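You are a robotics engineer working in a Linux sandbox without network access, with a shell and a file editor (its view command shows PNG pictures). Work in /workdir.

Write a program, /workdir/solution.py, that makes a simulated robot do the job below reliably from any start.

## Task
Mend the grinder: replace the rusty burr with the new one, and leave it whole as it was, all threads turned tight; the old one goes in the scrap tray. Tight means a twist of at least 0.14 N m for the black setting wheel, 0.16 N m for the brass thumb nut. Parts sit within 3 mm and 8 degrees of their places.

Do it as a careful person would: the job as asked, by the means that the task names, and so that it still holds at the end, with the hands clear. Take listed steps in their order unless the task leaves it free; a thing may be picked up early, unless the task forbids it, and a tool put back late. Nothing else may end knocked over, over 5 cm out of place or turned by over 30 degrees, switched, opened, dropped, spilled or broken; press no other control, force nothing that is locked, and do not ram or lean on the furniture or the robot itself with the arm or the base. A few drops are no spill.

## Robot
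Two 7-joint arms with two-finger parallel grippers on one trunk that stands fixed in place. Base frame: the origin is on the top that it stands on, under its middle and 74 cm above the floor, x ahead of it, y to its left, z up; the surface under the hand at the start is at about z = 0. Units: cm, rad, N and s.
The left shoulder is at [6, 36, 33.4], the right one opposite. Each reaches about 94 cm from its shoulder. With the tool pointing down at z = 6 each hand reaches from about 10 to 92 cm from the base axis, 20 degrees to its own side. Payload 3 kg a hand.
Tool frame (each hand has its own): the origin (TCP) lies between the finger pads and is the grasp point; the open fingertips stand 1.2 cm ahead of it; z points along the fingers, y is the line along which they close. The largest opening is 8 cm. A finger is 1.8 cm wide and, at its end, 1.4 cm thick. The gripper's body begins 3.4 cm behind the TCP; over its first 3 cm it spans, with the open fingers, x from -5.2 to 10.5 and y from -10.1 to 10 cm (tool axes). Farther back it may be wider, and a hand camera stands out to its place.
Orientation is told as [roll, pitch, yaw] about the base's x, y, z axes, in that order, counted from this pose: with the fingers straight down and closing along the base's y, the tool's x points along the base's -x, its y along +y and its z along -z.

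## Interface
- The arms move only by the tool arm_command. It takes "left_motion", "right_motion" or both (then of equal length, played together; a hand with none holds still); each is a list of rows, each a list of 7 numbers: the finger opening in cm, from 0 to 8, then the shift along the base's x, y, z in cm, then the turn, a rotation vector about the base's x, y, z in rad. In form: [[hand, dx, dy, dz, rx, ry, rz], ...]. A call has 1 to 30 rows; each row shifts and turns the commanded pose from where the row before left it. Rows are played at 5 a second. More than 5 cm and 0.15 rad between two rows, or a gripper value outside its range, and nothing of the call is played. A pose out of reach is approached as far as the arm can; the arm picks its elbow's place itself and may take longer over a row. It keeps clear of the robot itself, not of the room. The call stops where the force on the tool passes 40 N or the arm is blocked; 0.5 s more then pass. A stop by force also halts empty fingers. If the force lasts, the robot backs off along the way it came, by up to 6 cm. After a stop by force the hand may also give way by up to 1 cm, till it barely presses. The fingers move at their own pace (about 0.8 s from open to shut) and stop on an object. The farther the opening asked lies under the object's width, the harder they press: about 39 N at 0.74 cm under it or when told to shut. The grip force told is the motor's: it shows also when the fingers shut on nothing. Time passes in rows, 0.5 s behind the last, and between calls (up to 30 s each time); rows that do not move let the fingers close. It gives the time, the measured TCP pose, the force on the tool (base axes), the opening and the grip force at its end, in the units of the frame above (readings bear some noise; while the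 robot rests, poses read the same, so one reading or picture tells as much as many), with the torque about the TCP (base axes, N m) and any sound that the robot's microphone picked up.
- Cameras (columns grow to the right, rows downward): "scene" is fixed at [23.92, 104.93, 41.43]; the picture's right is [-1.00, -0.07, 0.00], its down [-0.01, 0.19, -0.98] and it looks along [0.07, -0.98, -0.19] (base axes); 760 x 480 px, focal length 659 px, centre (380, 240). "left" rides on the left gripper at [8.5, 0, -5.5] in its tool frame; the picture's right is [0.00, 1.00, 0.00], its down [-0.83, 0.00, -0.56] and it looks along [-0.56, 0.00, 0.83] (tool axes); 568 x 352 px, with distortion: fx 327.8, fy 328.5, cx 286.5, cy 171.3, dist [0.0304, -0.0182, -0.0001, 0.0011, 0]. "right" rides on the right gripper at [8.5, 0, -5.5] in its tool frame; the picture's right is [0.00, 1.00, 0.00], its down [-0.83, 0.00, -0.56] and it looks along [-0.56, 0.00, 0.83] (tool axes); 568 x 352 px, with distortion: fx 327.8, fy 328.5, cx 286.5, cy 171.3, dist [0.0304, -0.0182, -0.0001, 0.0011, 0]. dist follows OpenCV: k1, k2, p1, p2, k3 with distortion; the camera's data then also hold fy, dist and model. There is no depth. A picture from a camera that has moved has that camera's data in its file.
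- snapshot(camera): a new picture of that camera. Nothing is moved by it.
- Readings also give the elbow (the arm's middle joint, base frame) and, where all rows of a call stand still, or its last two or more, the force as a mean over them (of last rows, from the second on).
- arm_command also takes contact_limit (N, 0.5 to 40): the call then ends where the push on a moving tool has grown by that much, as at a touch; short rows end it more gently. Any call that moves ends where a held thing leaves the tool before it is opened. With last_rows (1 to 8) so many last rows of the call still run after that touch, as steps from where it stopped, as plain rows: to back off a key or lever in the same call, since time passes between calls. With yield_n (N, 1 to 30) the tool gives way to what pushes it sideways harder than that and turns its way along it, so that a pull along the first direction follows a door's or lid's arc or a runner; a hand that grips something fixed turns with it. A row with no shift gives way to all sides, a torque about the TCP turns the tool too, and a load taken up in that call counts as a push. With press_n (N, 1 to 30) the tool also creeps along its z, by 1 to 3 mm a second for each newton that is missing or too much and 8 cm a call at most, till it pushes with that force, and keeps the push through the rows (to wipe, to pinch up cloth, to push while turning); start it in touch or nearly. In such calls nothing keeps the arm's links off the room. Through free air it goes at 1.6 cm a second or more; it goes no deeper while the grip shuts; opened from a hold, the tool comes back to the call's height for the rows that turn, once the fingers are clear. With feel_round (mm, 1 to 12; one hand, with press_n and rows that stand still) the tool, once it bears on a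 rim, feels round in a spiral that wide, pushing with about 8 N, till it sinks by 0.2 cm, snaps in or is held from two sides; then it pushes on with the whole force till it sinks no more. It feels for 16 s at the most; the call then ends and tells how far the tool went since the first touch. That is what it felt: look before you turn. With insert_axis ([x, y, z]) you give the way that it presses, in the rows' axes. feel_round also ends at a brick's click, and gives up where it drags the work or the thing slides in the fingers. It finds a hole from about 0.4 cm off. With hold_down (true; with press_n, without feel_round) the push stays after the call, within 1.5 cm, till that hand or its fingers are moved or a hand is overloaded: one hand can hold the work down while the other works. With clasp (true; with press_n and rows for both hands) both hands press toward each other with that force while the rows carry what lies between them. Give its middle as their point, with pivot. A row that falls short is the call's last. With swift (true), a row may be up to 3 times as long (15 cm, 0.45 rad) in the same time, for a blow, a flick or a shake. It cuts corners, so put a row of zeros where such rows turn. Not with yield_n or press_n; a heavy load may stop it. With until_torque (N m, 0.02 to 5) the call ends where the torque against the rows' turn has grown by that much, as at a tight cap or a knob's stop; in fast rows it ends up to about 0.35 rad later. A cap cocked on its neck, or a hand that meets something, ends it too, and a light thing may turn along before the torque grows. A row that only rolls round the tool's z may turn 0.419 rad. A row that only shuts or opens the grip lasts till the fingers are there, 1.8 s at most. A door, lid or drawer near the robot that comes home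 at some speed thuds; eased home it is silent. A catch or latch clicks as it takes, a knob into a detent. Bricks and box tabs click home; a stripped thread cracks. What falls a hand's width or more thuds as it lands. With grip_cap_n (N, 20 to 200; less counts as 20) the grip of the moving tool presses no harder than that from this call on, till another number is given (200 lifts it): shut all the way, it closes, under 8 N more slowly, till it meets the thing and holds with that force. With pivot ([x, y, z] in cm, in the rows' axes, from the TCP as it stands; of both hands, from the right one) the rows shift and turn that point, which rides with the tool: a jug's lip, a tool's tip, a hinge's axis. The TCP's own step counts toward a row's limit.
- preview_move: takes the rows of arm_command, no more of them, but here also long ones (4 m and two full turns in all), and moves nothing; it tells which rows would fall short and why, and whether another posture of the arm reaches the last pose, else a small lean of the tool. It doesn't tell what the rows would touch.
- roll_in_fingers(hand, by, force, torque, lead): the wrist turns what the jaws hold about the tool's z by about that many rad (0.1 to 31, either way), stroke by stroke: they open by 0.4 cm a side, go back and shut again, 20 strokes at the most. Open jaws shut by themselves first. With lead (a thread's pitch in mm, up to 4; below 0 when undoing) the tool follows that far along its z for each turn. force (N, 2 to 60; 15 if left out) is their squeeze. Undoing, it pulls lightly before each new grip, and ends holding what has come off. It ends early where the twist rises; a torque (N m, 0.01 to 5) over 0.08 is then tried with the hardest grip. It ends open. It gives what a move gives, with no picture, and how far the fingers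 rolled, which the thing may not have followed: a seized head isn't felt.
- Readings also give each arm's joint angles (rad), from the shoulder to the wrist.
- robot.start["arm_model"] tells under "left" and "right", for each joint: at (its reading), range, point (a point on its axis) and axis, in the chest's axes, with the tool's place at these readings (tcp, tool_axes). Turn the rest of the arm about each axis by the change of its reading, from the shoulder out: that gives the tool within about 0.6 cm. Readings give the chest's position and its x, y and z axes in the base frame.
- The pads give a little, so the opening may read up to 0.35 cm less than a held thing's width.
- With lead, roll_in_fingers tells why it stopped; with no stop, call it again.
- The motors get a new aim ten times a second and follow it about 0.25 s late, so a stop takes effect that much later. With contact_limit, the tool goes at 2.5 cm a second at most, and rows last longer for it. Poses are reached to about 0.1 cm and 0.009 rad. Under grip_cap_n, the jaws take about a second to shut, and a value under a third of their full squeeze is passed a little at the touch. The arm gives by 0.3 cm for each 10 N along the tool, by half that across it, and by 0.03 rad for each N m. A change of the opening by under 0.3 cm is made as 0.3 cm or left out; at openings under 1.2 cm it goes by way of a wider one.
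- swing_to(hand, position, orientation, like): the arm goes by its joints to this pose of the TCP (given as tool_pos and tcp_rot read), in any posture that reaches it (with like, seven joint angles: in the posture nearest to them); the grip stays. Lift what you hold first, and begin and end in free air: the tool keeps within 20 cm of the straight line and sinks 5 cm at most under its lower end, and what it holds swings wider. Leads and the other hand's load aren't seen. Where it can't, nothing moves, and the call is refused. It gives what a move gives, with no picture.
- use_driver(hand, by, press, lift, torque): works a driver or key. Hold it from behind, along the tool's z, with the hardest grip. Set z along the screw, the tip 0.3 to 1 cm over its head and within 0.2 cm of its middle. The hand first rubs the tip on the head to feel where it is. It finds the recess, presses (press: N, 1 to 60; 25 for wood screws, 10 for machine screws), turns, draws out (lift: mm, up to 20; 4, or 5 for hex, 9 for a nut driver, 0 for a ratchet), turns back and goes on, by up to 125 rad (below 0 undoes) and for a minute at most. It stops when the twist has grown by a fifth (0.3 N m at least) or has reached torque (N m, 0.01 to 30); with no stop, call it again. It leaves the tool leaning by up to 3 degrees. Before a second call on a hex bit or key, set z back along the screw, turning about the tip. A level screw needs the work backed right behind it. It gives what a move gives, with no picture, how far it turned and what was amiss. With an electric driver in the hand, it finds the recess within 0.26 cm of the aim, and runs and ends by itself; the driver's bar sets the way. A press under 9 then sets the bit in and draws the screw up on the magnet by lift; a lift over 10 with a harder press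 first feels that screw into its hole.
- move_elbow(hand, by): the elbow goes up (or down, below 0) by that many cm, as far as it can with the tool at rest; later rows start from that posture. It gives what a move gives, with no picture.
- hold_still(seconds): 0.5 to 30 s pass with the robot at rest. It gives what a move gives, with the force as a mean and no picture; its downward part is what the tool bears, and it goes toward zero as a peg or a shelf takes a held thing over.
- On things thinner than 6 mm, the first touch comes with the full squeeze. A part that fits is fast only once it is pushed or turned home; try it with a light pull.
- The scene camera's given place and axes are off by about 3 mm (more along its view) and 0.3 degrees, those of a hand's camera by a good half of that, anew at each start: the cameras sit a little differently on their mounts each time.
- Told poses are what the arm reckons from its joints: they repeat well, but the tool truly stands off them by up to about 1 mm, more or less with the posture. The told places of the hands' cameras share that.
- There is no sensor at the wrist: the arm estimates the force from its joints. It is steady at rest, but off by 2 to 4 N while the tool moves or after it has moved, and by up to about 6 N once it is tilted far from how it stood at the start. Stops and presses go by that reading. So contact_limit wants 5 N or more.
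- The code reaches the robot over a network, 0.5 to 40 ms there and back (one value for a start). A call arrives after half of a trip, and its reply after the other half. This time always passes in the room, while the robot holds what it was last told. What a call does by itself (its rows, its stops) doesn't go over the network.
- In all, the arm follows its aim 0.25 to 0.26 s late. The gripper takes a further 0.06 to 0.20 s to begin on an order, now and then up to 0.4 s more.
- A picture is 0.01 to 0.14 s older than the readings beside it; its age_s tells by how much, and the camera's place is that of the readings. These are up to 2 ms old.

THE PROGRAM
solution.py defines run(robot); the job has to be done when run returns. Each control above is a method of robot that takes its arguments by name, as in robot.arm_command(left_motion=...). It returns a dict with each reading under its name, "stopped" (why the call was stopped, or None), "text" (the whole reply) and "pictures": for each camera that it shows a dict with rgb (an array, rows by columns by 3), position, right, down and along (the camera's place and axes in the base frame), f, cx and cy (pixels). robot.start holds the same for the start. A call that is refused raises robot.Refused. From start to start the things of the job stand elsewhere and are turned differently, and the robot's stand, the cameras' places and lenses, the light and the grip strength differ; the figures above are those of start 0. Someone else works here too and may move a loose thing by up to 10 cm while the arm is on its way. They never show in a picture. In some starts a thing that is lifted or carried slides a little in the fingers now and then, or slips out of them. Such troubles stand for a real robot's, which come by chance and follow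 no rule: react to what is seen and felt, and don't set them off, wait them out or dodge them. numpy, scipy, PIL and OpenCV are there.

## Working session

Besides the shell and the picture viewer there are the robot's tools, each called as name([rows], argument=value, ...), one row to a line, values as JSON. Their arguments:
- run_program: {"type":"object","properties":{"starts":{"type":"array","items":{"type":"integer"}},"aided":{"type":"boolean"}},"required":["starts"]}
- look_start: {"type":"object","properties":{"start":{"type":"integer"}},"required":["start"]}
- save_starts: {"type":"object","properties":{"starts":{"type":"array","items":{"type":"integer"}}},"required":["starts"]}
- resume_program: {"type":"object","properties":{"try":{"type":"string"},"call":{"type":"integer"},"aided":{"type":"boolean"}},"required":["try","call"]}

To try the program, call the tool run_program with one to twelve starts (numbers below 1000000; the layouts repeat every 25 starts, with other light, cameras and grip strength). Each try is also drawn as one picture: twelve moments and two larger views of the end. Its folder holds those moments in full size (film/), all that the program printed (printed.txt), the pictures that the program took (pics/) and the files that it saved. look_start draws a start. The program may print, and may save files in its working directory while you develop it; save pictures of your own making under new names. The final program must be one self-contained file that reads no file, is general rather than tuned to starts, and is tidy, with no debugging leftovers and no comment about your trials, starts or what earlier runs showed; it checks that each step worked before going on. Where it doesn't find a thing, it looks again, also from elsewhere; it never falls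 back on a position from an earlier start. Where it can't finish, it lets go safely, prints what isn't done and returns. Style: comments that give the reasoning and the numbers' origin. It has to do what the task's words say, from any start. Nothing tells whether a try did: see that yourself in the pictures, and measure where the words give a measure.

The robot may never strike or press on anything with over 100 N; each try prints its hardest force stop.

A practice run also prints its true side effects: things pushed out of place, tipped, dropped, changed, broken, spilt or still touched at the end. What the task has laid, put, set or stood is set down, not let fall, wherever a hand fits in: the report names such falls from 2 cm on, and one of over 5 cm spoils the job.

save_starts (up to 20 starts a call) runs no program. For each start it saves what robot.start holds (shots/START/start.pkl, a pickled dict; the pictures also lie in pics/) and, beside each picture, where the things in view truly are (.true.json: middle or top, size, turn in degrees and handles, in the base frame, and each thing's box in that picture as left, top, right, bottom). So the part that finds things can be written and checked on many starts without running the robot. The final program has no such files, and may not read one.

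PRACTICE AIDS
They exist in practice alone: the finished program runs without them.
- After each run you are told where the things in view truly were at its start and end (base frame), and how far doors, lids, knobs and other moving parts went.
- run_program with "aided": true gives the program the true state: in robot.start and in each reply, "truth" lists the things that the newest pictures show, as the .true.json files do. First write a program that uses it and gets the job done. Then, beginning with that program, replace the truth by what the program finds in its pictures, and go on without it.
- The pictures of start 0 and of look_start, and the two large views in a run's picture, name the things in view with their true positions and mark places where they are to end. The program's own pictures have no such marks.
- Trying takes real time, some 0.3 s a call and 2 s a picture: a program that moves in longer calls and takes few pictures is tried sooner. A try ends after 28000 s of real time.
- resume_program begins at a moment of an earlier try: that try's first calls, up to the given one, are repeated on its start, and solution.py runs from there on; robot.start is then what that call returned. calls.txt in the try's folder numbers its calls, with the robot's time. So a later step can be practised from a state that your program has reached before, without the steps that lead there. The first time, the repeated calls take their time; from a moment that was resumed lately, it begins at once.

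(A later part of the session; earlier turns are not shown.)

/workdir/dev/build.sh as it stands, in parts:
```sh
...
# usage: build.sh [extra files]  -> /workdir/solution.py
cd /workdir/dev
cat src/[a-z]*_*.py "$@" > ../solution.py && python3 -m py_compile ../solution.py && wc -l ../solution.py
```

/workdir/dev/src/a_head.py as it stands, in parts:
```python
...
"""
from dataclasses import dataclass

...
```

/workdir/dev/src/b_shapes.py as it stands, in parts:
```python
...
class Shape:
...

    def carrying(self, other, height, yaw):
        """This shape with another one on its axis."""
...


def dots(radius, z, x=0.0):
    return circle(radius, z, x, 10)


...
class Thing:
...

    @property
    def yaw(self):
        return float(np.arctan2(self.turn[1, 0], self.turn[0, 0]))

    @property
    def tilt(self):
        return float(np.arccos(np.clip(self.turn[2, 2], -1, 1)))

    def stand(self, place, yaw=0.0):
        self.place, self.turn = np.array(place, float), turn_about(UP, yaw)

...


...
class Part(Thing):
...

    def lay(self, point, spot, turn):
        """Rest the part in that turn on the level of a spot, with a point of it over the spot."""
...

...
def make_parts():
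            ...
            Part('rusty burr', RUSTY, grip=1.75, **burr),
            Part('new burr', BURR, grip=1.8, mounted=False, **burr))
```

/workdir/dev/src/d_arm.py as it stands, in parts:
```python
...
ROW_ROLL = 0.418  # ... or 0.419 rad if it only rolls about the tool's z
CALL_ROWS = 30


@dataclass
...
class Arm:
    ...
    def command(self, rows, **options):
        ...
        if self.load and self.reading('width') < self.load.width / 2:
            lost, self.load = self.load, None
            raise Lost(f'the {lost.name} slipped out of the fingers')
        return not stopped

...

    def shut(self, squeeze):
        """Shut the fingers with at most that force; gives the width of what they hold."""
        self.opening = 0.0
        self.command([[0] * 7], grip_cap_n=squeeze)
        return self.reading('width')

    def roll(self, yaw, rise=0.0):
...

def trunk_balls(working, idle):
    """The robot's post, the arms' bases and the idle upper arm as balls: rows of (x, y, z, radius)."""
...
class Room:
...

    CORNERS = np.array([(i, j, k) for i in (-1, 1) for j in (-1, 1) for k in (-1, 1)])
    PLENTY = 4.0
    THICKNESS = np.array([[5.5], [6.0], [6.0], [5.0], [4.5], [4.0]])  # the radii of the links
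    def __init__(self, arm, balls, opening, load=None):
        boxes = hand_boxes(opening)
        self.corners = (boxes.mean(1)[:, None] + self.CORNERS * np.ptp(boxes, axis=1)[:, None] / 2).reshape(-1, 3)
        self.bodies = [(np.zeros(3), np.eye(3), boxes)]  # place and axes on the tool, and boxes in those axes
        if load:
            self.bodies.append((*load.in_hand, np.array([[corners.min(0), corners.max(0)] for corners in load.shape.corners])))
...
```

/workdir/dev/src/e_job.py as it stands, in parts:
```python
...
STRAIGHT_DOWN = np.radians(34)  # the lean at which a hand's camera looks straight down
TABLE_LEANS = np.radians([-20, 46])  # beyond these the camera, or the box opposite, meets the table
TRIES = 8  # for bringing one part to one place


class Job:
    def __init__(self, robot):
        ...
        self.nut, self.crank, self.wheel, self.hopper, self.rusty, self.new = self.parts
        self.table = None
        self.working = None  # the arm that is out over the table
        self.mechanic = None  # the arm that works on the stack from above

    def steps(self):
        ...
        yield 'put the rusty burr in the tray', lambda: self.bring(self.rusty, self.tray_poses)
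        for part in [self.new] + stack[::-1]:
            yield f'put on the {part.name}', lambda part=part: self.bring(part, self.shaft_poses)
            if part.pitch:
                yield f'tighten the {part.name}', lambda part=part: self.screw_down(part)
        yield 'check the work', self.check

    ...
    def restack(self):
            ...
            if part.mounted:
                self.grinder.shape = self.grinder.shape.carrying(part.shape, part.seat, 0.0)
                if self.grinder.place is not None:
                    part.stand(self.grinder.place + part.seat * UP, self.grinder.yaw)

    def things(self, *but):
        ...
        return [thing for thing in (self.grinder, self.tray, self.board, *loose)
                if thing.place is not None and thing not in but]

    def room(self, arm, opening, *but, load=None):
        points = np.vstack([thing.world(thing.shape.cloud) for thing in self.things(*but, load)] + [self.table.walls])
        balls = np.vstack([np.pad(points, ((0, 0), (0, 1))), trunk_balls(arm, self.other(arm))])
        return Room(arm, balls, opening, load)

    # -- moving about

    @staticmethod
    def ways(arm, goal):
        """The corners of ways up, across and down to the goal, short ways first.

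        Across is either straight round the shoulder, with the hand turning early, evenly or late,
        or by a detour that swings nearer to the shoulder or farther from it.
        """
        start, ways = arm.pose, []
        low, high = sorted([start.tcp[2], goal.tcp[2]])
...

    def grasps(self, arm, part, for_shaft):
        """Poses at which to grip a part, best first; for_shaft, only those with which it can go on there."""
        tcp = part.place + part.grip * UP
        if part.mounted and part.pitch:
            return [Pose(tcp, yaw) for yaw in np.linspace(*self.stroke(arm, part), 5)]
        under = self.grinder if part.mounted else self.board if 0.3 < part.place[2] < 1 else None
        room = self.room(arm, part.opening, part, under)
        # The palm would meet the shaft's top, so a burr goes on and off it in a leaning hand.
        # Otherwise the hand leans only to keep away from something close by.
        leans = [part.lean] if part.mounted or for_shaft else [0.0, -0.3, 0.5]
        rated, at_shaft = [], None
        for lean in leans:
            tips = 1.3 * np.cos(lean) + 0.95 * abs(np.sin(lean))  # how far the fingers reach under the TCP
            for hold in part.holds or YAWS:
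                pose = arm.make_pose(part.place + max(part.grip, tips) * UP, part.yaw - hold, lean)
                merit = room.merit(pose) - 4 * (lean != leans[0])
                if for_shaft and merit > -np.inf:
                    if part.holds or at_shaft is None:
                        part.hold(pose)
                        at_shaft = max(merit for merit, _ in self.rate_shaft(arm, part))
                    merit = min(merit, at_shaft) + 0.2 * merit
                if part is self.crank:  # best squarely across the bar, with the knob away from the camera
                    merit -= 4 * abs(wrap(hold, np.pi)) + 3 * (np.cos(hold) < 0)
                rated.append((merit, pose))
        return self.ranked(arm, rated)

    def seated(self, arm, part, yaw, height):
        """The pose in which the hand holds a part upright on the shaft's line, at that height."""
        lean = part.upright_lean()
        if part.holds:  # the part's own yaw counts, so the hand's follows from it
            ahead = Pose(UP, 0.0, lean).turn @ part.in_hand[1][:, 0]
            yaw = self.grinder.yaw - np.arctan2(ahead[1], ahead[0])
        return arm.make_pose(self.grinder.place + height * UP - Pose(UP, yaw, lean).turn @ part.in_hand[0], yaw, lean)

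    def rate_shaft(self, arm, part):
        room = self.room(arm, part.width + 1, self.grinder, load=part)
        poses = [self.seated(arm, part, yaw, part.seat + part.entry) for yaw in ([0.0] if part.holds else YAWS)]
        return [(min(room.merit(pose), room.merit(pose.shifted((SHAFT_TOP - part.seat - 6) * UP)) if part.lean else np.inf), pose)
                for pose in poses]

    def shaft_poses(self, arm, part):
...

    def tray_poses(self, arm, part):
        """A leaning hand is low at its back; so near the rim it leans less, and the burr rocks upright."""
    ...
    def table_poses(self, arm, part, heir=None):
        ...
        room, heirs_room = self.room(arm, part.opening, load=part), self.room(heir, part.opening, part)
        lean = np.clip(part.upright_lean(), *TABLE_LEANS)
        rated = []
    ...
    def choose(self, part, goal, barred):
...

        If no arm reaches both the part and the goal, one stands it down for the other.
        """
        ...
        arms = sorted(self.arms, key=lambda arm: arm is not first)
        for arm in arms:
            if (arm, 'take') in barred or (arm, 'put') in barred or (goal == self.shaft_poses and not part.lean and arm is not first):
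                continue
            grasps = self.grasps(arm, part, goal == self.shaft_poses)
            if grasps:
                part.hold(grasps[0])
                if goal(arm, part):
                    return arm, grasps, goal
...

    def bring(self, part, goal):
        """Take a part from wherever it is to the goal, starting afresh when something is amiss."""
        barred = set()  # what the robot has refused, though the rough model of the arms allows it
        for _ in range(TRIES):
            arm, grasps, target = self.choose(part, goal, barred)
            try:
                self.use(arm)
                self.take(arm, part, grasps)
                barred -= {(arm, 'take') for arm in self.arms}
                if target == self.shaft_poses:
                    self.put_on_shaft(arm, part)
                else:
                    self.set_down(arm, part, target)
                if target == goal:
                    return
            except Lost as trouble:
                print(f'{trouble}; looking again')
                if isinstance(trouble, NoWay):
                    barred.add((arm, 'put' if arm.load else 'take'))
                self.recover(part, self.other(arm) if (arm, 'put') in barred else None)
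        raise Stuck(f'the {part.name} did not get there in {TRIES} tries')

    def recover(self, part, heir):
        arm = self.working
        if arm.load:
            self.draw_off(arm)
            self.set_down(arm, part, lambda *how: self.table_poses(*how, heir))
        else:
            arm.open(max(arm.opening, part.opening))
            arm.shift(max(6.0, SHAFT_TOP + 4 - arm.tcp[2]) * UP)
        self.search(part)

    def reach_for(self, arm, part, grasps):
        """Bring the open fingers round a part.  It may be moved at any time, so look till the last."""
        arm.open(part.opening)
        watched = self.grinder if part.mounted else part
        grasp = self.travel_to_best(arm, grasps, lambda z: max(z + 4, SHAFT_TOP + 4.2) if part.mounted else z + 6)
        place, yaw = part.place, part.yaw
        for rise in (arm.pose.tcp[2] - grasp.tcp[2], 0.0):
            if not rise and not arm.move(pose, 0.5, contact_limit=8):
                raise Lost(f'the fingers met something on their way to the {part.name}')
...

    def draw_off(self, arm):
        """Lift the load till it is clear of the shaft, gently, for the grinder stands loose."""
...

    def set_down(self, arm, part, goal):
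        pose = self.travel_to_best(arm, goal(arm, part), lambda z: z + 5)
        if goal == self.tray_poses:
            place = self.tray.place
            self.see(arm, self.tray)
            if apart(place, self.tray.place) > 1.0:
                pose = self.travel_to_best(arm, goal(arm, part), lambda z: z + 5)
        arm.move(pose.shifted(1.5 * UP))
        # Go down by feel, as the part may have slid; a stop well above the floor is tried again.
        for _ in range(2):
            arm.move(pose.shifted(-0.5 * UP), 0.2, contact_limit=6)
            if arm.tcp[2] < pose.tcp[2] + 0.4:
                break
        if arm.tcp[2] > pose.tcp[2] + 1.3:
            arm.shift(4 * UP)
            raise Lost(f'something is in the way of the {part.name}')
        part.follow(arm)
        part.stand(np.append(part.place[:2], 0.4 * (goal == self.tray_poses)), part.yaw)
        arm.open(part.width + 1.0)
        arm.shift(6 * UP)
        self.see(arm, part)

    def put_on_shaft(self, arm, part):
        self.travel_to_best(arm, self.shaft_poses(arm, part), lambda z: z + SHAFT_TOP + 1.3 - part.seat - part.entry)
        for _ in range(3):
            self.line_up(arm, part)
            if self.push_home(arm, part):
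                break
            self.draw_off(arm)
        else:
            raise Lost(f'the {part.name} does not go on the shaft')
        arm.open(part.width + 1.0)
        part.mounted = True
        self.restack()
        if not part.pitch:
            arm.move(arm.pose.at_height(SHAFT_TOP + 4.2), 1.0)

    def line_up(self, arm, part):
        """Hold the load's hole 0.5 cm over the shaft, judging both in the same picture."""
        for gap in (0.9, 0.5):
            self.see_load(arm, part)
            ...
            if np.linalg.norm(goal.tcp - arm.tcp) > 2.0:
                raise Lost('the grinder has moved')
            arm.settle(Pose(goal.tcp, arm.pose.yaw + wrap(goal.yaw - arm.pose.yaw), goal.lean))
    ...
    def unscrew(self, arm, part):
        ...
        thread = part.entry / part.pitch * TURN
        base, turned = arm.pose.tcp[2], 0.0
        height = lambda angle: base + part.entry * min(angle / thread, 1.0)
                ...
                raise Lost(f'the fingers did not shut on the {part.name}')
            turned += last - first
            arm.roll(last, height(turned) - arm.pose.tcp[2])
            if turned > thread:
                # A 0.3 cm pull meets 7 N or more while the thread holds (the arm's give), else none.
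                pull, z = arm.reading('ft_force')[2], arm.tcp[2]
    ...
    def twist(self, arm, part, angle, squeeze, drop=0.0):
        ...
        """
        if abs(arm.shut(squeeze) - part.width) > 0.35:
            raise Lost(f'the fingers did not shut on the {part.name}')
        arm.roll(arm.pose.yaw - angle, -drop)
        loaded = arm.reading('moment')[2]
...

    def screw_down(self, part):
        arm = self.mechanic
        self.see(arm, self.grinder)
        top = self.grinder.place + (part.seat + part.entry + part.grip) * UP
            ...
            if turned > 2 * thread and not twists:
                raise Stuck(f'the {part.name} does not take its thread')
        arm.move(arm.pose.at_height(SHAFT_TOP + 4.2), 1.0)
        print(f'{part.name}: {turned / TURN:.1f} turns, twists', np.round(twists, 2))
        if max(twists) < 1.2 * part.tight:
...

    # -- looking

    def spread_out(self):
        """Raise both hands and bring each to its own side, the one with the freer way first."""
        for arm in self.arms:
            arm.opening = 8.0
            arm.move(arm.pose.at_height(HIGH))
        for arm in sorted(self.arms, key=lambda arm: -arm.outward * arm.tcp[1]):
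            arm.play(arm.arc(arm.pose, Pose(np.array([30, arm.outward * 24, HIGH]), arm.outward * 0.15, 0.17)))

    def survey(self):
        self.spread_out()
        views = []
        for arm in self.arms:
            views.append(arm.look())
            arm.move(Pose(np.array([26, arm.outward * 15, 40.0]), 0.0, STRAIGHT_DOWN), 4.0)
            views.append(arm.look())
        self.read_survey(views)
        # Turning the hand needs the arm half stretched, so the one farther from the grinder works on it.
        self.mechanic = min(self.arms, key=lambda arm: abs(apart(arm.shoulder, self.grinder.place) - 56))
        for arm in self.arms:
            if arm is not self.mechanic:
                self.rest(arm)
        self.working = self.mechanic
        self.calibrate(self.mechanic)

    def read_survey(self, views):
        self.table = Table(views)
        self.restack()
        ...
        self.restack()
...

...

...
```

```bash
cd /workdir; cat > dev/ed.py <<'E'
def sub(f,a,b,n=1):
    s=open(f).read(); assert s.count(a)>=1,(f,a); open(f,'w').write(s.replace(a,b) if n==0 else s.replace(a,b,n))
def between(f,a,b,new):
    s=open(f).read(); i=s.index(a); j=s.index(b,i) if b else len(s); open(f,'w').write(s[:i]+new+s[j:])
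A,B,C,T,D,E=['/workdir/dev/src/'+n for n in ('a_head.py','b_shapes.py','c_vision.py','cz_table.py','d_arm.py','e_job.py')]
E
python3 - <<'X'
import sys; sys.path.insert(0,'/workdir/dev')
from ed import *
sub(B,"Part('new burr', BURR, grip=1.8,","Part('new burr', BURR, grip=1.9,")
sub(D,"""            lost, self.load = self.load, None
            raise Lost(f'the {lost.name} slipped out of the fingers')""","""            lost, self.load = self.load, None
            lost.follow(self)
            raise Lost(f'the {lost.name} slipped out of the fingers', lost)""")
sub(D,"""    def shut(self, squeeze):
        \"\"\"Shut the fingers with at most that force; gives the width of what they hold.\"\"\"
        self.opening = 0.0
        self.command([[0] * 7], grip_cap_n=squeeze)
        return self.reading('width')
""","""    def release(self):
        self.open(min(self.reading('width') + 1.0, 8.0))

    def grip(self, part, squeeze=40.0):
        \"\"\"Shut the fingers on a part with at most that force.\"\"\"
        self.opening = 0.0
        self.command([[0] * 7], grip_cap_n=squeeze)
        # The pads give by 0.35 cm at most; a fallen part may be caught at a thinner or thicker place.
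        if abs(self.reading('width') - part.width) > (part.width / 4 if part.fallen else 0.35):
            raise Lost(f'the fingers did not shut on the {part.name}', part)
""")
sub(D,"""def trunk_balls(working, idle):""","""def hand_corners(opening):
    return np.array([corner for box in hand_boxes(opening) for corner in itertools.product(*box.T)])


def hand_depth(ups):
    \"\"\"How far the gripper reaches under the TCP, with a millimetre to spare, given the way up in its axes.\"\"\"
    return 0.1 - (hand_corners(0.0) @ ups.T).min(0)


def landing_lean(part):
    \"\"\"The lean at which to set a held part down, and how far from upright that leaves it.

    The camera on one side and the box on the other limit the lean near the table.  A fallen
    part is let go of from up to 1.2 cm if that is what it takes to tip it over its edge.
    \"\"\"
    upright = part.upright_lean()
    leans = np.append(np.linspace(*LEANS, 60), np.clip(upright, *LEANS))
    ups = np.column_stack([np.sin(leans), 0 * leans, -np.cos(leans)])
    falls, tilts = np.maximum(hand_depth(ups) - part.depth(ups), 0), np.abs(wrap(leans - upright))
    best = np.argmin(np.where(falls < 1.2, np.maximum(tilts - 0.3, 0) + 0.1 * tilts + 0.08 * falls, np.inf))
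    return leans[best], tilts[best]


def trunk_balls(working, idle):""")
sub(D,"CALL_ROWS = 30\n","CALL_ROWS = 30\nLEANS = (-0.7, 1.15)  # the hand leans no farther, to keep the wrist off the table\n")
sub(D,"    CORNERS = np.array([(i, j, k) for i in (-1, 1) for j in (-1, 1) for k in (-1, 1)])\n","")
between(D,"        boxes = hand_boxes(opening)\n        self.corners","        if load:","""        self.corners = hand_corners(opening)
        self.bodies = [(np.zeros(3), np.eye(3), hand_boxes(opening))]  # place and axes on the tool, and boxes in those axes
""")
sub(A,"from dataclasses import dataclass","import itertools\nfrom dataclasses import dataclass")

sub(E,"TABLE_LEANS = np.radians([-20, 46])  # beyond these the camera, or the box opposite, meets the table\n","")
sub(E,"TRIES = 8  # for bringing one part to one place\n","TRIES = 12  # for bringing one part to one place; relays and rightings count too\nSEEN = 0.4  # edges suit the right pose by 0.45 to 0.8, and a wrong one by under 0.35\n")
sub(E,"        self.table = None\n","        self.table = None\n        self.missing = []  # things that are to be searched for\n")
between(E,"        for part in [self.new] + stack[::-1]:","        yield 'check the work'","""        for part in [self.new] + stack[::-1]:
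            yield f'put on the {part.name}' + ' tight' * (part.pitch > 0), lambda part=part: self.bring(part, self.shaft_poses)
""")
sub(E,"carrying(part.shape, part.seat, 0.0)\n","carrying(part.shape, part.seat + part.rise)\n")
sub(E,"part.stand(self.grinder.place + part.seat * UP, self.grinder.yaw)","part.stand(self.grinder.place + (part.seat + part.rise) * UP, self.grinder.yaw)")
between(B,"    def carrying(","def dots(","""    def carrying(self, other, height):
        \"\"\"This shape with another one on its axis.\"\"\"
        lift = height * UP
        return Shape(self.pieces + [[loop + lift for loop in piece] for piece in other.pieces],
                     self.rims + [rim + lift for rim in other.rims],
                     self.marks + [(colour, weight / 2, points + lift) for colour, weight, points in other.marks if colour == 'brass'])


""")
sub(E,"""                if thing.place is not None and thing not in but]
""","""                if thing.place is not None and thing not in but]

    def on_floor(self, spots):
        \"\"\"The spots, each at the level of what stands there.\"\"\"
        spots = spots * [1, 1, 0]
        for thing, half, level in ((self.board, 4.6, 0.6), (self.tray, 5.2, 0.4), (self.grinder, 5.5, 7.04)):
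            spots[np.abs((spots - thing.place) @ thing.turn)[:, :2].max(1) < half, 2] = level
        return spots
""")
between(E,"    def grasps(self","    def seated(",'''    def grasps(self, arm, part, for_shaft):
        """Poses at which to grip a part, best first; for_shaft, only those with which it can go on there."""
        if part.mounted and part.pitch:
            return [Pose(part.place + part.grip * UP, yaw) for yaw in np.linspace(*self.stroke(arm, part), 5)]
        under = self.grinder if part.mounted else self.board if apart(part.place, self.board.place) < 7 else None
        if part.fallen:
            return self.ranked(arm, self.rate_righting(arm, part, self.room(arm, part.opening, under)))
        room = self.room(arm, part.opening, part, under)
        # The palm would meet the shaft's top, so a burr goes on and off it in a leaning hand.
        # Otherwise the hand leans only to keep away from something close by.
        leans = [part.lean] if part.mounted or for_shaft else [0.0, -0.3, 0.5]
        rated, at_shaft = [], None
        for lean in leans:
            height = max(part.grip, hand_depth(Pose(UP, 0.0, lean).turn[2]) + 0.25 * (part.place[2] > 0.3 and not part.mounted))
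            for hold in part.holds or YAWS:
                pose = arm.make_pose(part.place + height * UP, part.yaw - hold, lean)
                merit = room.merit(pose) - 4 * (lean != leans[0])
                if for_shaft and merit > -np.inf:
                    if part.holds or at_shaft is None:
                        part.hold(pose)
                        at_shaft = max(merit for merit, _ in self.rate_shaft(arm, part))
                    merit = min(merit, at_shaft) + 0.2 * merit
                if part is self.crank:  # best squarely across the bar, with the knob away from the camera
                    merit -= 4 * abs(wrap(hold, np.pi)) + 3 * (np.cos(hold) < 0)
                rated.append((merit, pose))
        return self.ranked(arm, rated)

    @staticmethod
    def rate_righting(arm, part, room):
        """Grasps across a fallen part's axis, rated by how far leaning the other way then raises it.

        That takes a part from its side to upright, or from upside down to its side.
        """
        x, y, z = part.turn[:, 2]
        floor = part.world(part.shape.extremes)[:, 2].min()
        rated = []
        for yaw in YAWS if abs(z) > 0.95 else np.arctan2(y, x) + np.array([0, np.pi]):
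            for handle, lean in itertools.product(part.handles, np.linspace(*LEANS, 19)):
                turn = Pose(UP, yaw, lean).turn
                tcp = part.world(handle) - 0.4 * turn[:, 2]  # toward the fingertips, where the hand is freer to lean
                lift = max(floor + hand_depth(turn[2]) + 0.15 * (floor > 0.3) - tcp[2], 0)
                pose = arm.make_pose(tcp + lift * UP, yaw, lean)
                if lift < 0.35 and room.merit(pose) > -np.inf:
                    part.hold(pose)
                    rated.append((room.merit(pose) - 8 * max(landing_lean(part)[1], 0.2) - 0.5 * abs(lean - 0.3), pose))
        return rated

''')
between(E,"    @staticmethod\n    def landing(","    def tray_poses",'''    @staticmethod
    def landing(arm, part, spot, yaw, lean):
        """The pose in which the held part, or else the hand, just comes down to a spot."""
        turn = Pose(UP, yaw, lean).turn
        offset = np.append(turn[:2] @ part.in_hand[0], -max(part.depth(turn[2]), hand_depth(turn[2])))
        return arm.make_pose(spot - offset, yaw, lean)

''')
sub(E,"lean = np.clip(part.upright_lean(), *TABLE_LEANS)","lean = landing_lean(part)[0]")
sub(E,"""        for arm in arms:
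            if (arm, 'take') in barred or""","""        for arm in arms if not part.fallen else ():
            if (arm, 'take') in barred or""")
sub(E,"""        If no arm reaches both the part and the goal, one stands it down for the other.""","""        If no arm reaches both the part and the goal, one stands it down for the other;
        and a fallen part is stood up first.""")
sub(E,"""            if grasps:
                part.hold(Pose(part.place + part.grip * UP, 0.0, part.lean))
""","""            if grasps:
                part.in_hand = np.array([0, 0, 1.0]) * part.grip @ turn_about([0, 1, 0], -part.lean).T, Pose(UP, 0.0, part.lean).turn.T
""")
between(E,"    def bring(self","    def draw_off(",'''    def bring(self, part, goal):
        """Take a part from wherever it is to the goal, starting afresh when something is amiss."""
        barred = set()  # what the robot has refused, though the rough model of the arms allows it
        for _ in range(TRIES):
            try:
                self.recover(barred)
                if self.is_at(part, goal):
                    return
                arm, grasps, target = self.choose(part, goal, barred)
                self.use(arm)
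                self.take(arm, part, grasps)
                barred -= {(arm, 'take') for arm in self.arms}
                if target == self.shaft_poses:
                    return self.put_on_shaft(arm, part)
                self.set_down(arm, part, target)
            except Lost as trouble:
                print(f'Trying again: {trouble}.')
                if isinstance(trouble, NoWay):
                    barred.add((self.working, 'put' if self.working.load else 'take'))
                elif trouble.thing and trouble.thing not in self.missing:
                    self.missing.append(trouble.thing)
        raise Stuck(f'the {part.name} did not get there in {TRIES} tries')

    def is_at(self, part, goal):
        """Whether a part, as last seen, stands on the table or lies in the tray, if that is the goal."""
        if part.mounted or goal == self.shaft_poses:
            return False
        level = self.on_floor(part.place[None])[0, 2]
        return level == 0.4 if goal == self.tray_poses else level < 1 and not part.fallen

    def recover(self, barred):
        """Stand down what the hand still holds, and search for what is missing."""
        arm = self.working
        if arm.load:
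            heir = self.other(arm) if (arm, 'put') in barred else None
            self.draw_off(arm)
            self.set_down(arm, arm.load, lambda *how: self.table_poses(*how, heir))
        if self.missing:
            arm.open(max(arm.opening, min(arm.reading('width') + 1.0, 8.0), 4.0))
            arm.shift(max(6.0, SHAFT_TOP + 4.2 - arm.tcp[2]) * UP)
        while self.missing:
            self.search(self.missing[-1])
            self.missing.pop()

    def reach_for(self, arm, part, grasps):
        """Bring the open fingers round a part.  It may be moved at any time, so look till the last."""
        arm.open(part.opening)
        watched = self.grinder if part.mounted else part
        grasp = self.travel_to_best(arm, grasps, lambda z: max(z + 4, SHAFT_TOP + 4.2) if part.mounted else z + 6)
        place, turn = part.place, part.turn
        for rise in (arm.pose.tcp[2] - grasp.tcp[2], 0.0):
            if not rise and not arm.move(pose, 0.5, contact_limit=8):
                raise Lost(f'the fingers met something on their way to the {part.name}', part)
            self.see(arm, watched)
            swing = Rotation.from_matrix(part.turn @ turn.T).as_rotvec()[2] * (not part.round)
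            pose = Pose(part.place + turn_about(UP, swing) @ (grasp.tcp - place), grasp.yaw + swing, grasp.lean).at_height(grasp.tcp[2])
            if apart(pose.tcp, grasp.tcp) > 1.0 or abs(swing) > 0.25:
                raise Lost(f'the {part.name} has moved')
            if rise:
                arm.move(pose.shifted(rise * UP))
        arm.settle(pose)

    def take(self, arm, part, grasps):
        self.reach_for(arm, part, grasps)
        if part.mounted and part.pitch:
            self.unscrew(arm, part)
        else:
            arm.grip(part)
        arm.load = part
        part.hold(arm)
        if not part.fallen:
            part.in_hand[0][1] = 0.0  # the fingers have centred it
        if part.mounted:
            part.mounted = False
            self.restack()
            self.draw_off(arm)
        else:
            arm.shift(3 * UP)

''')
sub(B,"""    def stand(self, place, yaw=0.0):""","""    @property
    def round(self):
        return False

    def stand(self, place, yaw=0.0):""")
sub(B,"""    def lay(self, point""","""    @property
    def round(self):
        \"\"\"Whether it looks the same at any yaw.\"\"\"
        return not self.holds and abs(self.turn[2, 2]) > 0.95

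    def lay(self, point""")
between(E,"    def set_down(self","    def line_up(",'''    def set_down(self, arm, part, goal):
        pose = self.travel_to_best(arm, goal(arm, part), lambda z: z + 5)
        if goal == self.tray_poses:
            place = self.tray.place
            self.see(arm, self.tray)
            if apart(place, self.tray.place) > 1.0:
                pose = self.travel_to_best(arm, goal(arm, part), lambda z: z + 5)
        arm.move(pose.shifted(1.5 * UP))
        # Go down by feel, as the part may have slid; a stop well above the floor is tried again.
        up = pose.turn[2]
        beyond = np.clip(part.depth(up) - hand_depth(up) + 0.4, 0.0, 0.5)
        for _ in range(2):
            arm.move(pose.shifted(-beyond * UP), 0.2, contact_limit=6)
            if arm.tcp[2] < pose.tcp[2] + 0.4:
                break
        if arm.tcp[2] > pose.tcp[2] + 1.3:
            arm.shift(4 * UP)
            raise Lost(f'something is in the way of the {part.name}')
        part.follow(arm)
        arm.release()
        arm.shift(6 * UP)
        if part.tilt > 0.5:
            raise Lost(f'the {part.name} is not upright yet', part)
        part.lay(np.zeros(3), self.on_floor(part.place[None])[0], turn_about(UP, part.yaw) @ part.rests[0])
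        self.see(arm, part)

    def put_on_shaft(self, arm, part):
        self.travel_to_best(arm, self.shaft_poses(arm, part), lambda z: z + SHAFT_TOP + 1.3 - part.seat - part.entry)
        for _ in range(3):
            self.line_up(arm, part)
            if self.push_home(arm, part):
                break
            self.draw_off(arm)
        else:
            raise Lost(f'the {part.name} does not go on the shaft')
        arm.release()
        part.mounted, part.rise = True, part.entry
        self.restack()
        if part.pitch:
            self.screw_down(arm, part)
        arm.move(arm.pose.at_height(SHAFT_TOP + 4.2), 1.0)

''')
sub(E,"raise Lost('the grinder has moved')","raise Lost('the grinder has moved', self.grinder)")
between(E,"        base, turned = arm.pose.tcp[2], 0.0","            turned += last - first",'''        base, turned = arm.pose.tcp[2] - part.rise, thread * part.rise / part.entry
        height = lambda angle: base + part.entry * min(angle / thread, 1.0)
        while turned < 2.5 * thread:
            arm.open(part.width + 1.0)
            arm.roll(first)
            arm.grip(part)
''')
sub(E,"""            arm.roll(last, height(turned) - arm.pose.tcp[2])
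""","""            arm.roll(last, height(turned) - arm.pose.tcp[2])
            part.rise = height(turned) - base
""")
sub(E,"""        if abs(arm.shut(squeeze) - part.width) > 0.35:
            raise Lost(f'the fingers did not shut on the {part.name}')
""","        arm.grip(part, squeeze)\n")
sub(E,"""    def screw_down(self, part):
        arm = self.mechanic
""","    def screw_down(self, arm, part):\n")
sub(E,"""                raise Stuck(f'the {part.name} does not take its thread')
        arm.move(arm.pose.at_height(SHAFT_TOP + 4.2), 1.0)
""","""                raise Lost(f'the {part.name} does not take its thread')
        part.rise = 0.0
        self.restack()
""")
sub(E,"BODY.carrying(HOPPER, self.hopper.seat, 0.0).carrying(NUT, self.nut.seat, 0.0)","BODY.carrying(HOPPER, self.hopper.seat).carrying(NUT, self.nut.seat)")
sub(E,"""    # -- looking
""",'''    # -- looking

    def see(self, arm, thing, view=None):
        """Look at a thing from where the hand is, and set its place right."""
        view, place, turn = view or arm.look(), thing.place, thing.turn
        others = self.things(thing)
        if arm.load:
            arm.load.follow(arm)
            others.append(arm.load)
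        if fit(thing, [view], slack_of(1.0, 0.0 if thing.round else 0.15), others) < SEEN:
            thing.place, thing.turn = place, turn
            raise Lost(f'the {thing.name} is not where it was', thing)
        self.restack()

    def see_load(self, arm, part):
        """Set right where the part sits in the fingers, and where the grinder stands under it."""
        view = arm.look()
        part.follow(arm)
        place, (x, y, _) = part.place, arm.turn.T
        slack = np.array([[*0.5 * x, 0, 0, 0], [*0.05 * y, 0, 0, 0], 0.08 * np.append(np.cross(y, place - arm.tcp), y)])
        # One picture cannot tell a slide along the fingers from one across them: a part that has slid is gripped anew.
        if fit(part, [view], slack) < SEEN or np.linalg.norm(part.place - place) > 0.25:
            raise Lost(f'the {part.name} has slid in the fingers')
        part.follow(arm)
        fit(part, [view], slack[:2])
        part.hold(arm)
        self.see(arm, self.grinder, view)

    def look_at(self, arm, point, distance, lean, swing=0.0):
        """A list of one picture with the point in its middle, or of none if the hand cannot get there."""
        room = self.room(arm, arm.opening)
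        # The camera's place and line of sight in the tool's axes, from the task.
        target = np.array([8.5, 0, -5.5]) + distance * np.array([-0.56, 0, 0.83])
        rated = []
        for yaw, less in itertools.product(YAWS, (0.0, 0.3, -0.3)):
            pose = arm.make_pose(point - Pose(UP, yaw, lean - less).turn @ target, yaw, lean - less)
            rated.append((room.merit(pose) - 5 * abs(less) - 0.7 * abs(abs(pose.yaw - arm.pose.yaw) - swing), pose))
        return next(([arm.look()] for pose in self.ranked(arm, rated)[:4] if self.travel(arm, pose)), [])

    def overviews(self, arm, near):
        """More and more pictures from above: of a place, and then of the table round it."""
        views = self.look_at(arm, near, 35, STRAIGHT_DOWN)
        ring = near + circle(20, 0, count=6)
        for station in (near, *ring[self.table.gap(ring) > 2]):
            views = views + self.look_at(arm, station, 35, STRAIGHT_DOWN, 1.2)
            if views:
                yield views

    def search(self, thing):
        """Find a thing that has been moved or has fallen, with one hand's camera and then the other's."""
        if thing in self.parts and thing.mounted:
            thing = self.grinder
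        near = thing.place * [1, 1, 0]
        if thing in self.parts and apart(near, self.grinder.place) < 2.5 and self.is_on_shaft(thing):
            return
        for arm in (self.working, self.other(self.working)):
            self.use(arm)
            if (self.search_part if thing in self.parts else self.search_stand)(arm, thing, near):
                return
        raise Stuck(f'the {thing.name} is nowhere to be seen')

    def is_on_shaft(self, part):
        """Whether a part that slipped over the shaft has slid down it; the hand is still above."""
        view = self.working.look()
        part.stand(self.grinder.place + (part.seat + part.entry) * UP, part.yaw)
        edges = fit(part, [view], slack_of(0.15, 0.0 if part.round else 0.3, 0.3), [self.grinder])
        part.mounted, part.rise = edges > SEEN + 0.1 and colour_share(part, [view]) > 0.3, part.entry
        self.restack()
        return part.mounted

    def search_stand(self, arm, thing, near):
        """Find the grinder, the tray or the board; each looks alike from four sides."""
        yaw = thing.yaw
        for views in self.overviews(arm, near):
            if find(thing, views, grid(near, 14, 1.5), level_turns(TURN / 4), self.things(thing)) > 0.7:
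                thing.stand(thing.place, yaw + wrap(thing.yaw - yaw, TURN / 4))
                self.restack()
                return True
            thing.stand(near, yaw)
        return False

    def search_part(self, arm, part, near):
        """Find a loose part: go over each lump on the table that is no known thing, and see if it is that."""
        spots = grid(near, 36, 0.5)
        posts = [(np.zeros(3), 5)] + [(other.shoulder, 9) for other in self.arms]
        spots = self.on_floor(spots[np.all([self.table.gap(spots) > 0.5] + [
            np.hypot(*(spots - post).T[:2]) > radius for post, radius in posts], axis=0)])
        others = self.things(part, self.tray, self.board)
        radius, part.place = 0.54 * part.width, None
        for views in self.overviews(arm, near):
            scores = lump_scores(views, spots + 0.8 * radius * UP, radius, others)
            for index in peaks(scores, spots, 3, 2 * radius):
                if scores[index] > LUMP:
                    spot = spots[index]
                    close = sum((self.look_at(arm, spot + radius * UP, 18, lean) for lean in (STRAIGHT_DOWN, 0.0)), [])
                    if recognise(part, close or views, spot, others) > SEEN:
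                        return True
                    part.place = None
                    scores[index] = 0
            spots = spots
        return False
''')
sub(E,"        self.read_calibration(arm, views)\n","""        qualities = [fit(self.grinder, views, slack_of(shift, 0.1), learn_mount=True) for shift in (1.0, 0.25)] if views else [0]
        if qualities[-1] < SEEN:
            raise Stuck('the grinder does not show where it was found')
        self.restack()
""")
X
grep -n "arm.shut\|held_cloud\|\.middle\b" dev/src/*.py; dev/build.sh
```

```text
1653 ../solution.py
```

```bash
cd /workdir; python3 - <<'X'
import sys; sys.path.insert(0,'/workdir/dev')
from ed import *
sub(E,"""                part.in_hand = np.array([0, 0, 1.0]) * part.grip @ turn_about([0, 1, 0], -part.lean).T, Pose(UP, 0.0, part.lean).turn.T
""","""                turn = Pose(UP, 0.0, part.lean).turn
                part.in_hand = -part.grip * turn[2], turn.T  # as it will be held once it stands elsewhere
""")
X
cat > dev/t_lump.py <<'E'
import sys; sys.path.insert(0,'/workdir/dev')
from vt import *
import time
ims=[]
for run in sorted(glob.glob('/workdir/runs/025_*')+glob.glob('/workdir/runs/021_start26'))[int(sys.argv[1])::2]:
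    D=load(run); idx=[i for i,d in enumerate(D) if 'search' in d['why']]
    if not idx: continue
    D,V=calibrated(run); tab=S.Table(V[:4]); T=things(D[3]['truth']); tab.wall_in([t for t in T.values()],[(0,0),(6,36),(6,-36)])
    for grp in np.split(idx,np.flatnonzero(np.diff(idx)>1)+1):
        d=D[grp[-1]]; T=things(d['truth']); g=stacked(T); n=next(k for k in NAMES if k in d['tag'] and k!='grinder'); p=T[n]
        far=[V[i] for i in grp if D[i]['arm']['tcp'][2]>22]; close=[V[i] for i in grp if D[i]['arm']['tcp'][2]<22]
        true=np.array(d['truth'][NAMES[n]]['centre']); near=D[grp[0]]['arm']['tcp']
        if true[2]>8: continue
        others=[g]+[t for k,t in T.items() if isinstance(t,S.Part) and k!=n and t.place[2]<1]
        spots=S.grid(near,36,.5); spots=spots[(tab.gap(spots)>.5)&(np.hypot(*spots.T[:2])>5)&(np.hypot(spots[:,0]-6,abs(spots[:,1])-36)>9)]
        r=.54*p.width; t0=time.time(); sc=S.lump_scores(far,spots+.8*r*S.UP,r,others); pk=S.peaks(sc,spots,4,2*r); t1=time.time()
        print(run[-2:],n,'tilt',p.true_tilt,'views',len(far),len(close),[('%.2f'%sc[i],'%.1f'%S.apart(spots[i],true)) for i in pk],'%.1fs'%(t1-t0))
        for i in pk[:2]:
            for vs in (far,close[:2]) if i==pk[0] else (far,):
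                if not vs: continue
                t0=time.time(); q=S.recognise(p,vs,spots[i]+[0,0,.6*(n=='new burr' and true[2]>1.6)],others)
                print('      q %.2f col %.2f tilt %.0f'%(q,S.colour_share(p,vs),np.degrees(p.tilt)),'off %.1f'%S.apart(p.world(p.shape.extremes.mean(0)),true),'%.0fs'%(time.time()-t0))
                if p.true_tilt>10 and i==pk[0]: ims.append(overlay(vs[-1],p,z=3 if vs is far else 1.6,crop=150))
if ims: sheet(ims,4,f'/workdir/v/m{1+int(sys.argv[1])}.png')
E
export OMP_NUM_THREADS=1; python3 dev/t_lump.py 0 >/tmp/o1 2>&1 & python3 dev/t_lump.py 1 >/tmp/o2 2>&1; wait; cat /tmp/o1 /tmp/o2 | cut -c1-200 | head -70
```

```text
26 new burr tilt 0 views 2 0 [('0.67', '34.8'), ('0.57', '0.5'), ('0.46', '26.3'), ('0.36', '13.4')] 0.5s
      q 0.60 col 0.59 tilt 90 off 34.4 0s
      q 0.40 col 0.99 tilt 0 off 0.8 1s
Traceback (most recent call last):
  File "/workdir/dev/t_lump.py", line 10, in <module>
    d=D[grp[-1]]; T=things(d['truth']); g=stacked(T); n=next(k for k in NAMES if k in d['tag'] and k!='grinder'); p=T[n]
                                          ~~~~~~~^^^
  File "/workdir/dev/vt.py", line 52, in stacked
    if isinstance(p, S.Part) and S.apart(p.place, g.place) < .4 and abs(p.place[2] - p.seat) < .25: sh = sh.carrying(p.shape, p.seat, p.yaw - g.yaw)
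                                                                                                         ~~~~~~~~~~~^^^^^^^^^^^^^^^^^^^^^^^^^^^^^^^^
TypeError: Shape.carrying() takes 3 positional arguments but 4 were given
Traceback (most recent call last):
  File "/workdir/dev/t_lump.py", line 10, in <module>
    d=D[grp[-1]]; T=things(d['truth']); g=stacked(T); n=next(k for k in NAMES if k in d['tag'] and k!='grinder'); p=T[n]
                                          ~~~~~~~^^^
  File "/workdir/dev/vt.py", line 52, in stacked
    if isinstance(p, S.Part) and S.apart(p.place, g.place) < .4 and abs(p.place[2] - p.seat) < .25: sh = sh.carrying(p.shape, p.seat, p.yaw - g.yaw)
                                                                                                         ~~~~~~~~~~~^^^^^^^^^^^^^^^^^^^^^^^^^^^^^^^^
TypeError: Shape.carrying() takes 3 positional arguments but 4 were given
```

```bash
cd /workdir; sed -i 's/sh.carrying(p.shape, p.seat, p.yaw - g.yaw)/sh.carrying(p.shape, p.seat)/' dev/vt.py; sed -i "s/T=things(d\['truth'\]); g=stacked(T); n=next/T=things(d['truth']); g=stacked(T); n=next/; s/print(run\[-2:\],n,'tilt',p.true_tilt,'views',len(far),len(close),\[('%.2f'%sc\[i\],'%.1f'%S.apart(spots\[i\],true)) for i in pk\]/print(run[-2:],n,'tilt',p.true_tilt,'views',len(far),len(close),['%.2f d%.1f (%d %d)'%(sc[i],S.apart(spots[i],true),*spots[i,:2]) for i in pk]/" dev/t_lump.py; export OMP_NUM_THREADS=1; python3 dev/t_lump.py 0 >/tmp/o1 2>&1 & python3 dev/t_lump.py 1 >/tmp/o2 2>&1; wait; cat /tmp/o1 /tmp/o2 | cut -c1-200 | head -70
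```

```text
26 new burr tilt 0 views 2 0 ['0.67 d34.8 (39 -14)', '0.57 d0.5 (11 6)', '0.46 d26.3 (20 -19)', '0.36 d13.4 (20 -4)'] 0.4s
      q 0.60 col 0.59 tilt 90 off 34.4 0s
      q 0.40 col 0.99 tilt 0 off 0.8 0s
Traceback (most recent call last):
  File "/workdir/dev/t_lump.py", line 16, in <module>
    r=.54*p.width; t0=time.time(); sc=S.lump_scores(far,spots+.8*r*S.UP,r,others); pk=S.peaks(sc,spots,4,2*r); t1=time.time()
                                                                                      ~~~~~~~^^^^^^^^^^^^^^^^
  File "/tmp/sol_vt.py", line 397, in peaks
    scores, best = scores.copy(), []
                   ^^^^^^^^^^^
AttributeError: 'float' object has no attribute 'copy'
27 thumb nut tilt 90 views 2 3 ['0.63 d47.9 (38 22)', '0.38 d9.6 (28 -14)', '0.33 d7.4 (29 -17)', '0.32 d12.6 (37 -16)'] 0.6s
      q 0.42 col 0.00 tilt 90 off 48.7 0s
      q 0.00 col 0.00 tilt 0 off 47.9 0s
Traceback (most recent call last):
  File "/workdir/dev/t_lump.py", line 23, in <module>
    if p.true_tilt>10 and i==pk[0]: ims.append(overlay(vs[-1],p,z=3 if vs is far else 1.6,crop=150))
                                               ~~~~~~~^^^^^^^^^^^^^^^^^^^^^^^^^^^^^^^^^^^^^^^^^^^^^
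  File "/workdir/dev/vt.py", line 36, in overlay
    P, N = v.outline(th, others); px = v.project(P); e = v.edge_strength(px, N)
                                                         ~~~~~~~~~~~~~~~^^^^^^^
  File "/tmp/sol_vt.py", line 373, in edge_strength
    xx, xy, yy = np.moveaxis(sample(self.gradients, pixels), -1, 0)
                             ~~~~~~^^^^^^^^^^^^^^^^^^^^^^^^
  File "/tmp/sol_vt.py", line 278, in sample
    values = cv2.remap(image, flat.reshape(-1, 1000, 2), None, cv2.INTER_LINEAR)
cv2.error: OpenCV(4.12.0) /io/opencv/modules/imgproc/src/imgwarp.cpp:1703: error: (-215:Assertion failed) !_map1.empty() in function 'remap'
```

```bash
cd /workdir; cat > /tmp/s3.py <<'E'
import sys; sys.path.insert(0,'/workdir/dev')
from vt import *
ims=[]
for n in (27,31,36):
    D=load(f'/workdir/runs/025_start{n}'); G=[d for d in D if 'search' in d['why']][-5:]
    print(n,[np.round(d['arm']['tcp']).tolist() for d in G])
    ims+=[d['pic']['rgb'] for d in G[:4]]
sheet(ims,4,scale=.7)
E
python3 /tmp/s3.py
```

```text
27 [[29.0, -6.0, 26.0], [37.0, -6.0, 26.0], [27.0, -24.0, 13.0], [27.0, -24.0, 14.0], [27.0, -24.0, 14.0]]
31 [[29.0, 5.0, 30.0], [29.0, 5.0, 30.0], [34.0, -9.0, 14.0], [34.0, -9.0, 14.0], [34.0, -9.0, 14.0]]
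36 [[31.0, -12.0, 26.0], [33.0, -7.0, 26.0], [41.0, -7.0, 26.0], [33.0, -1.0, 13.0], [33.0, -1.0, 13.0]]
```

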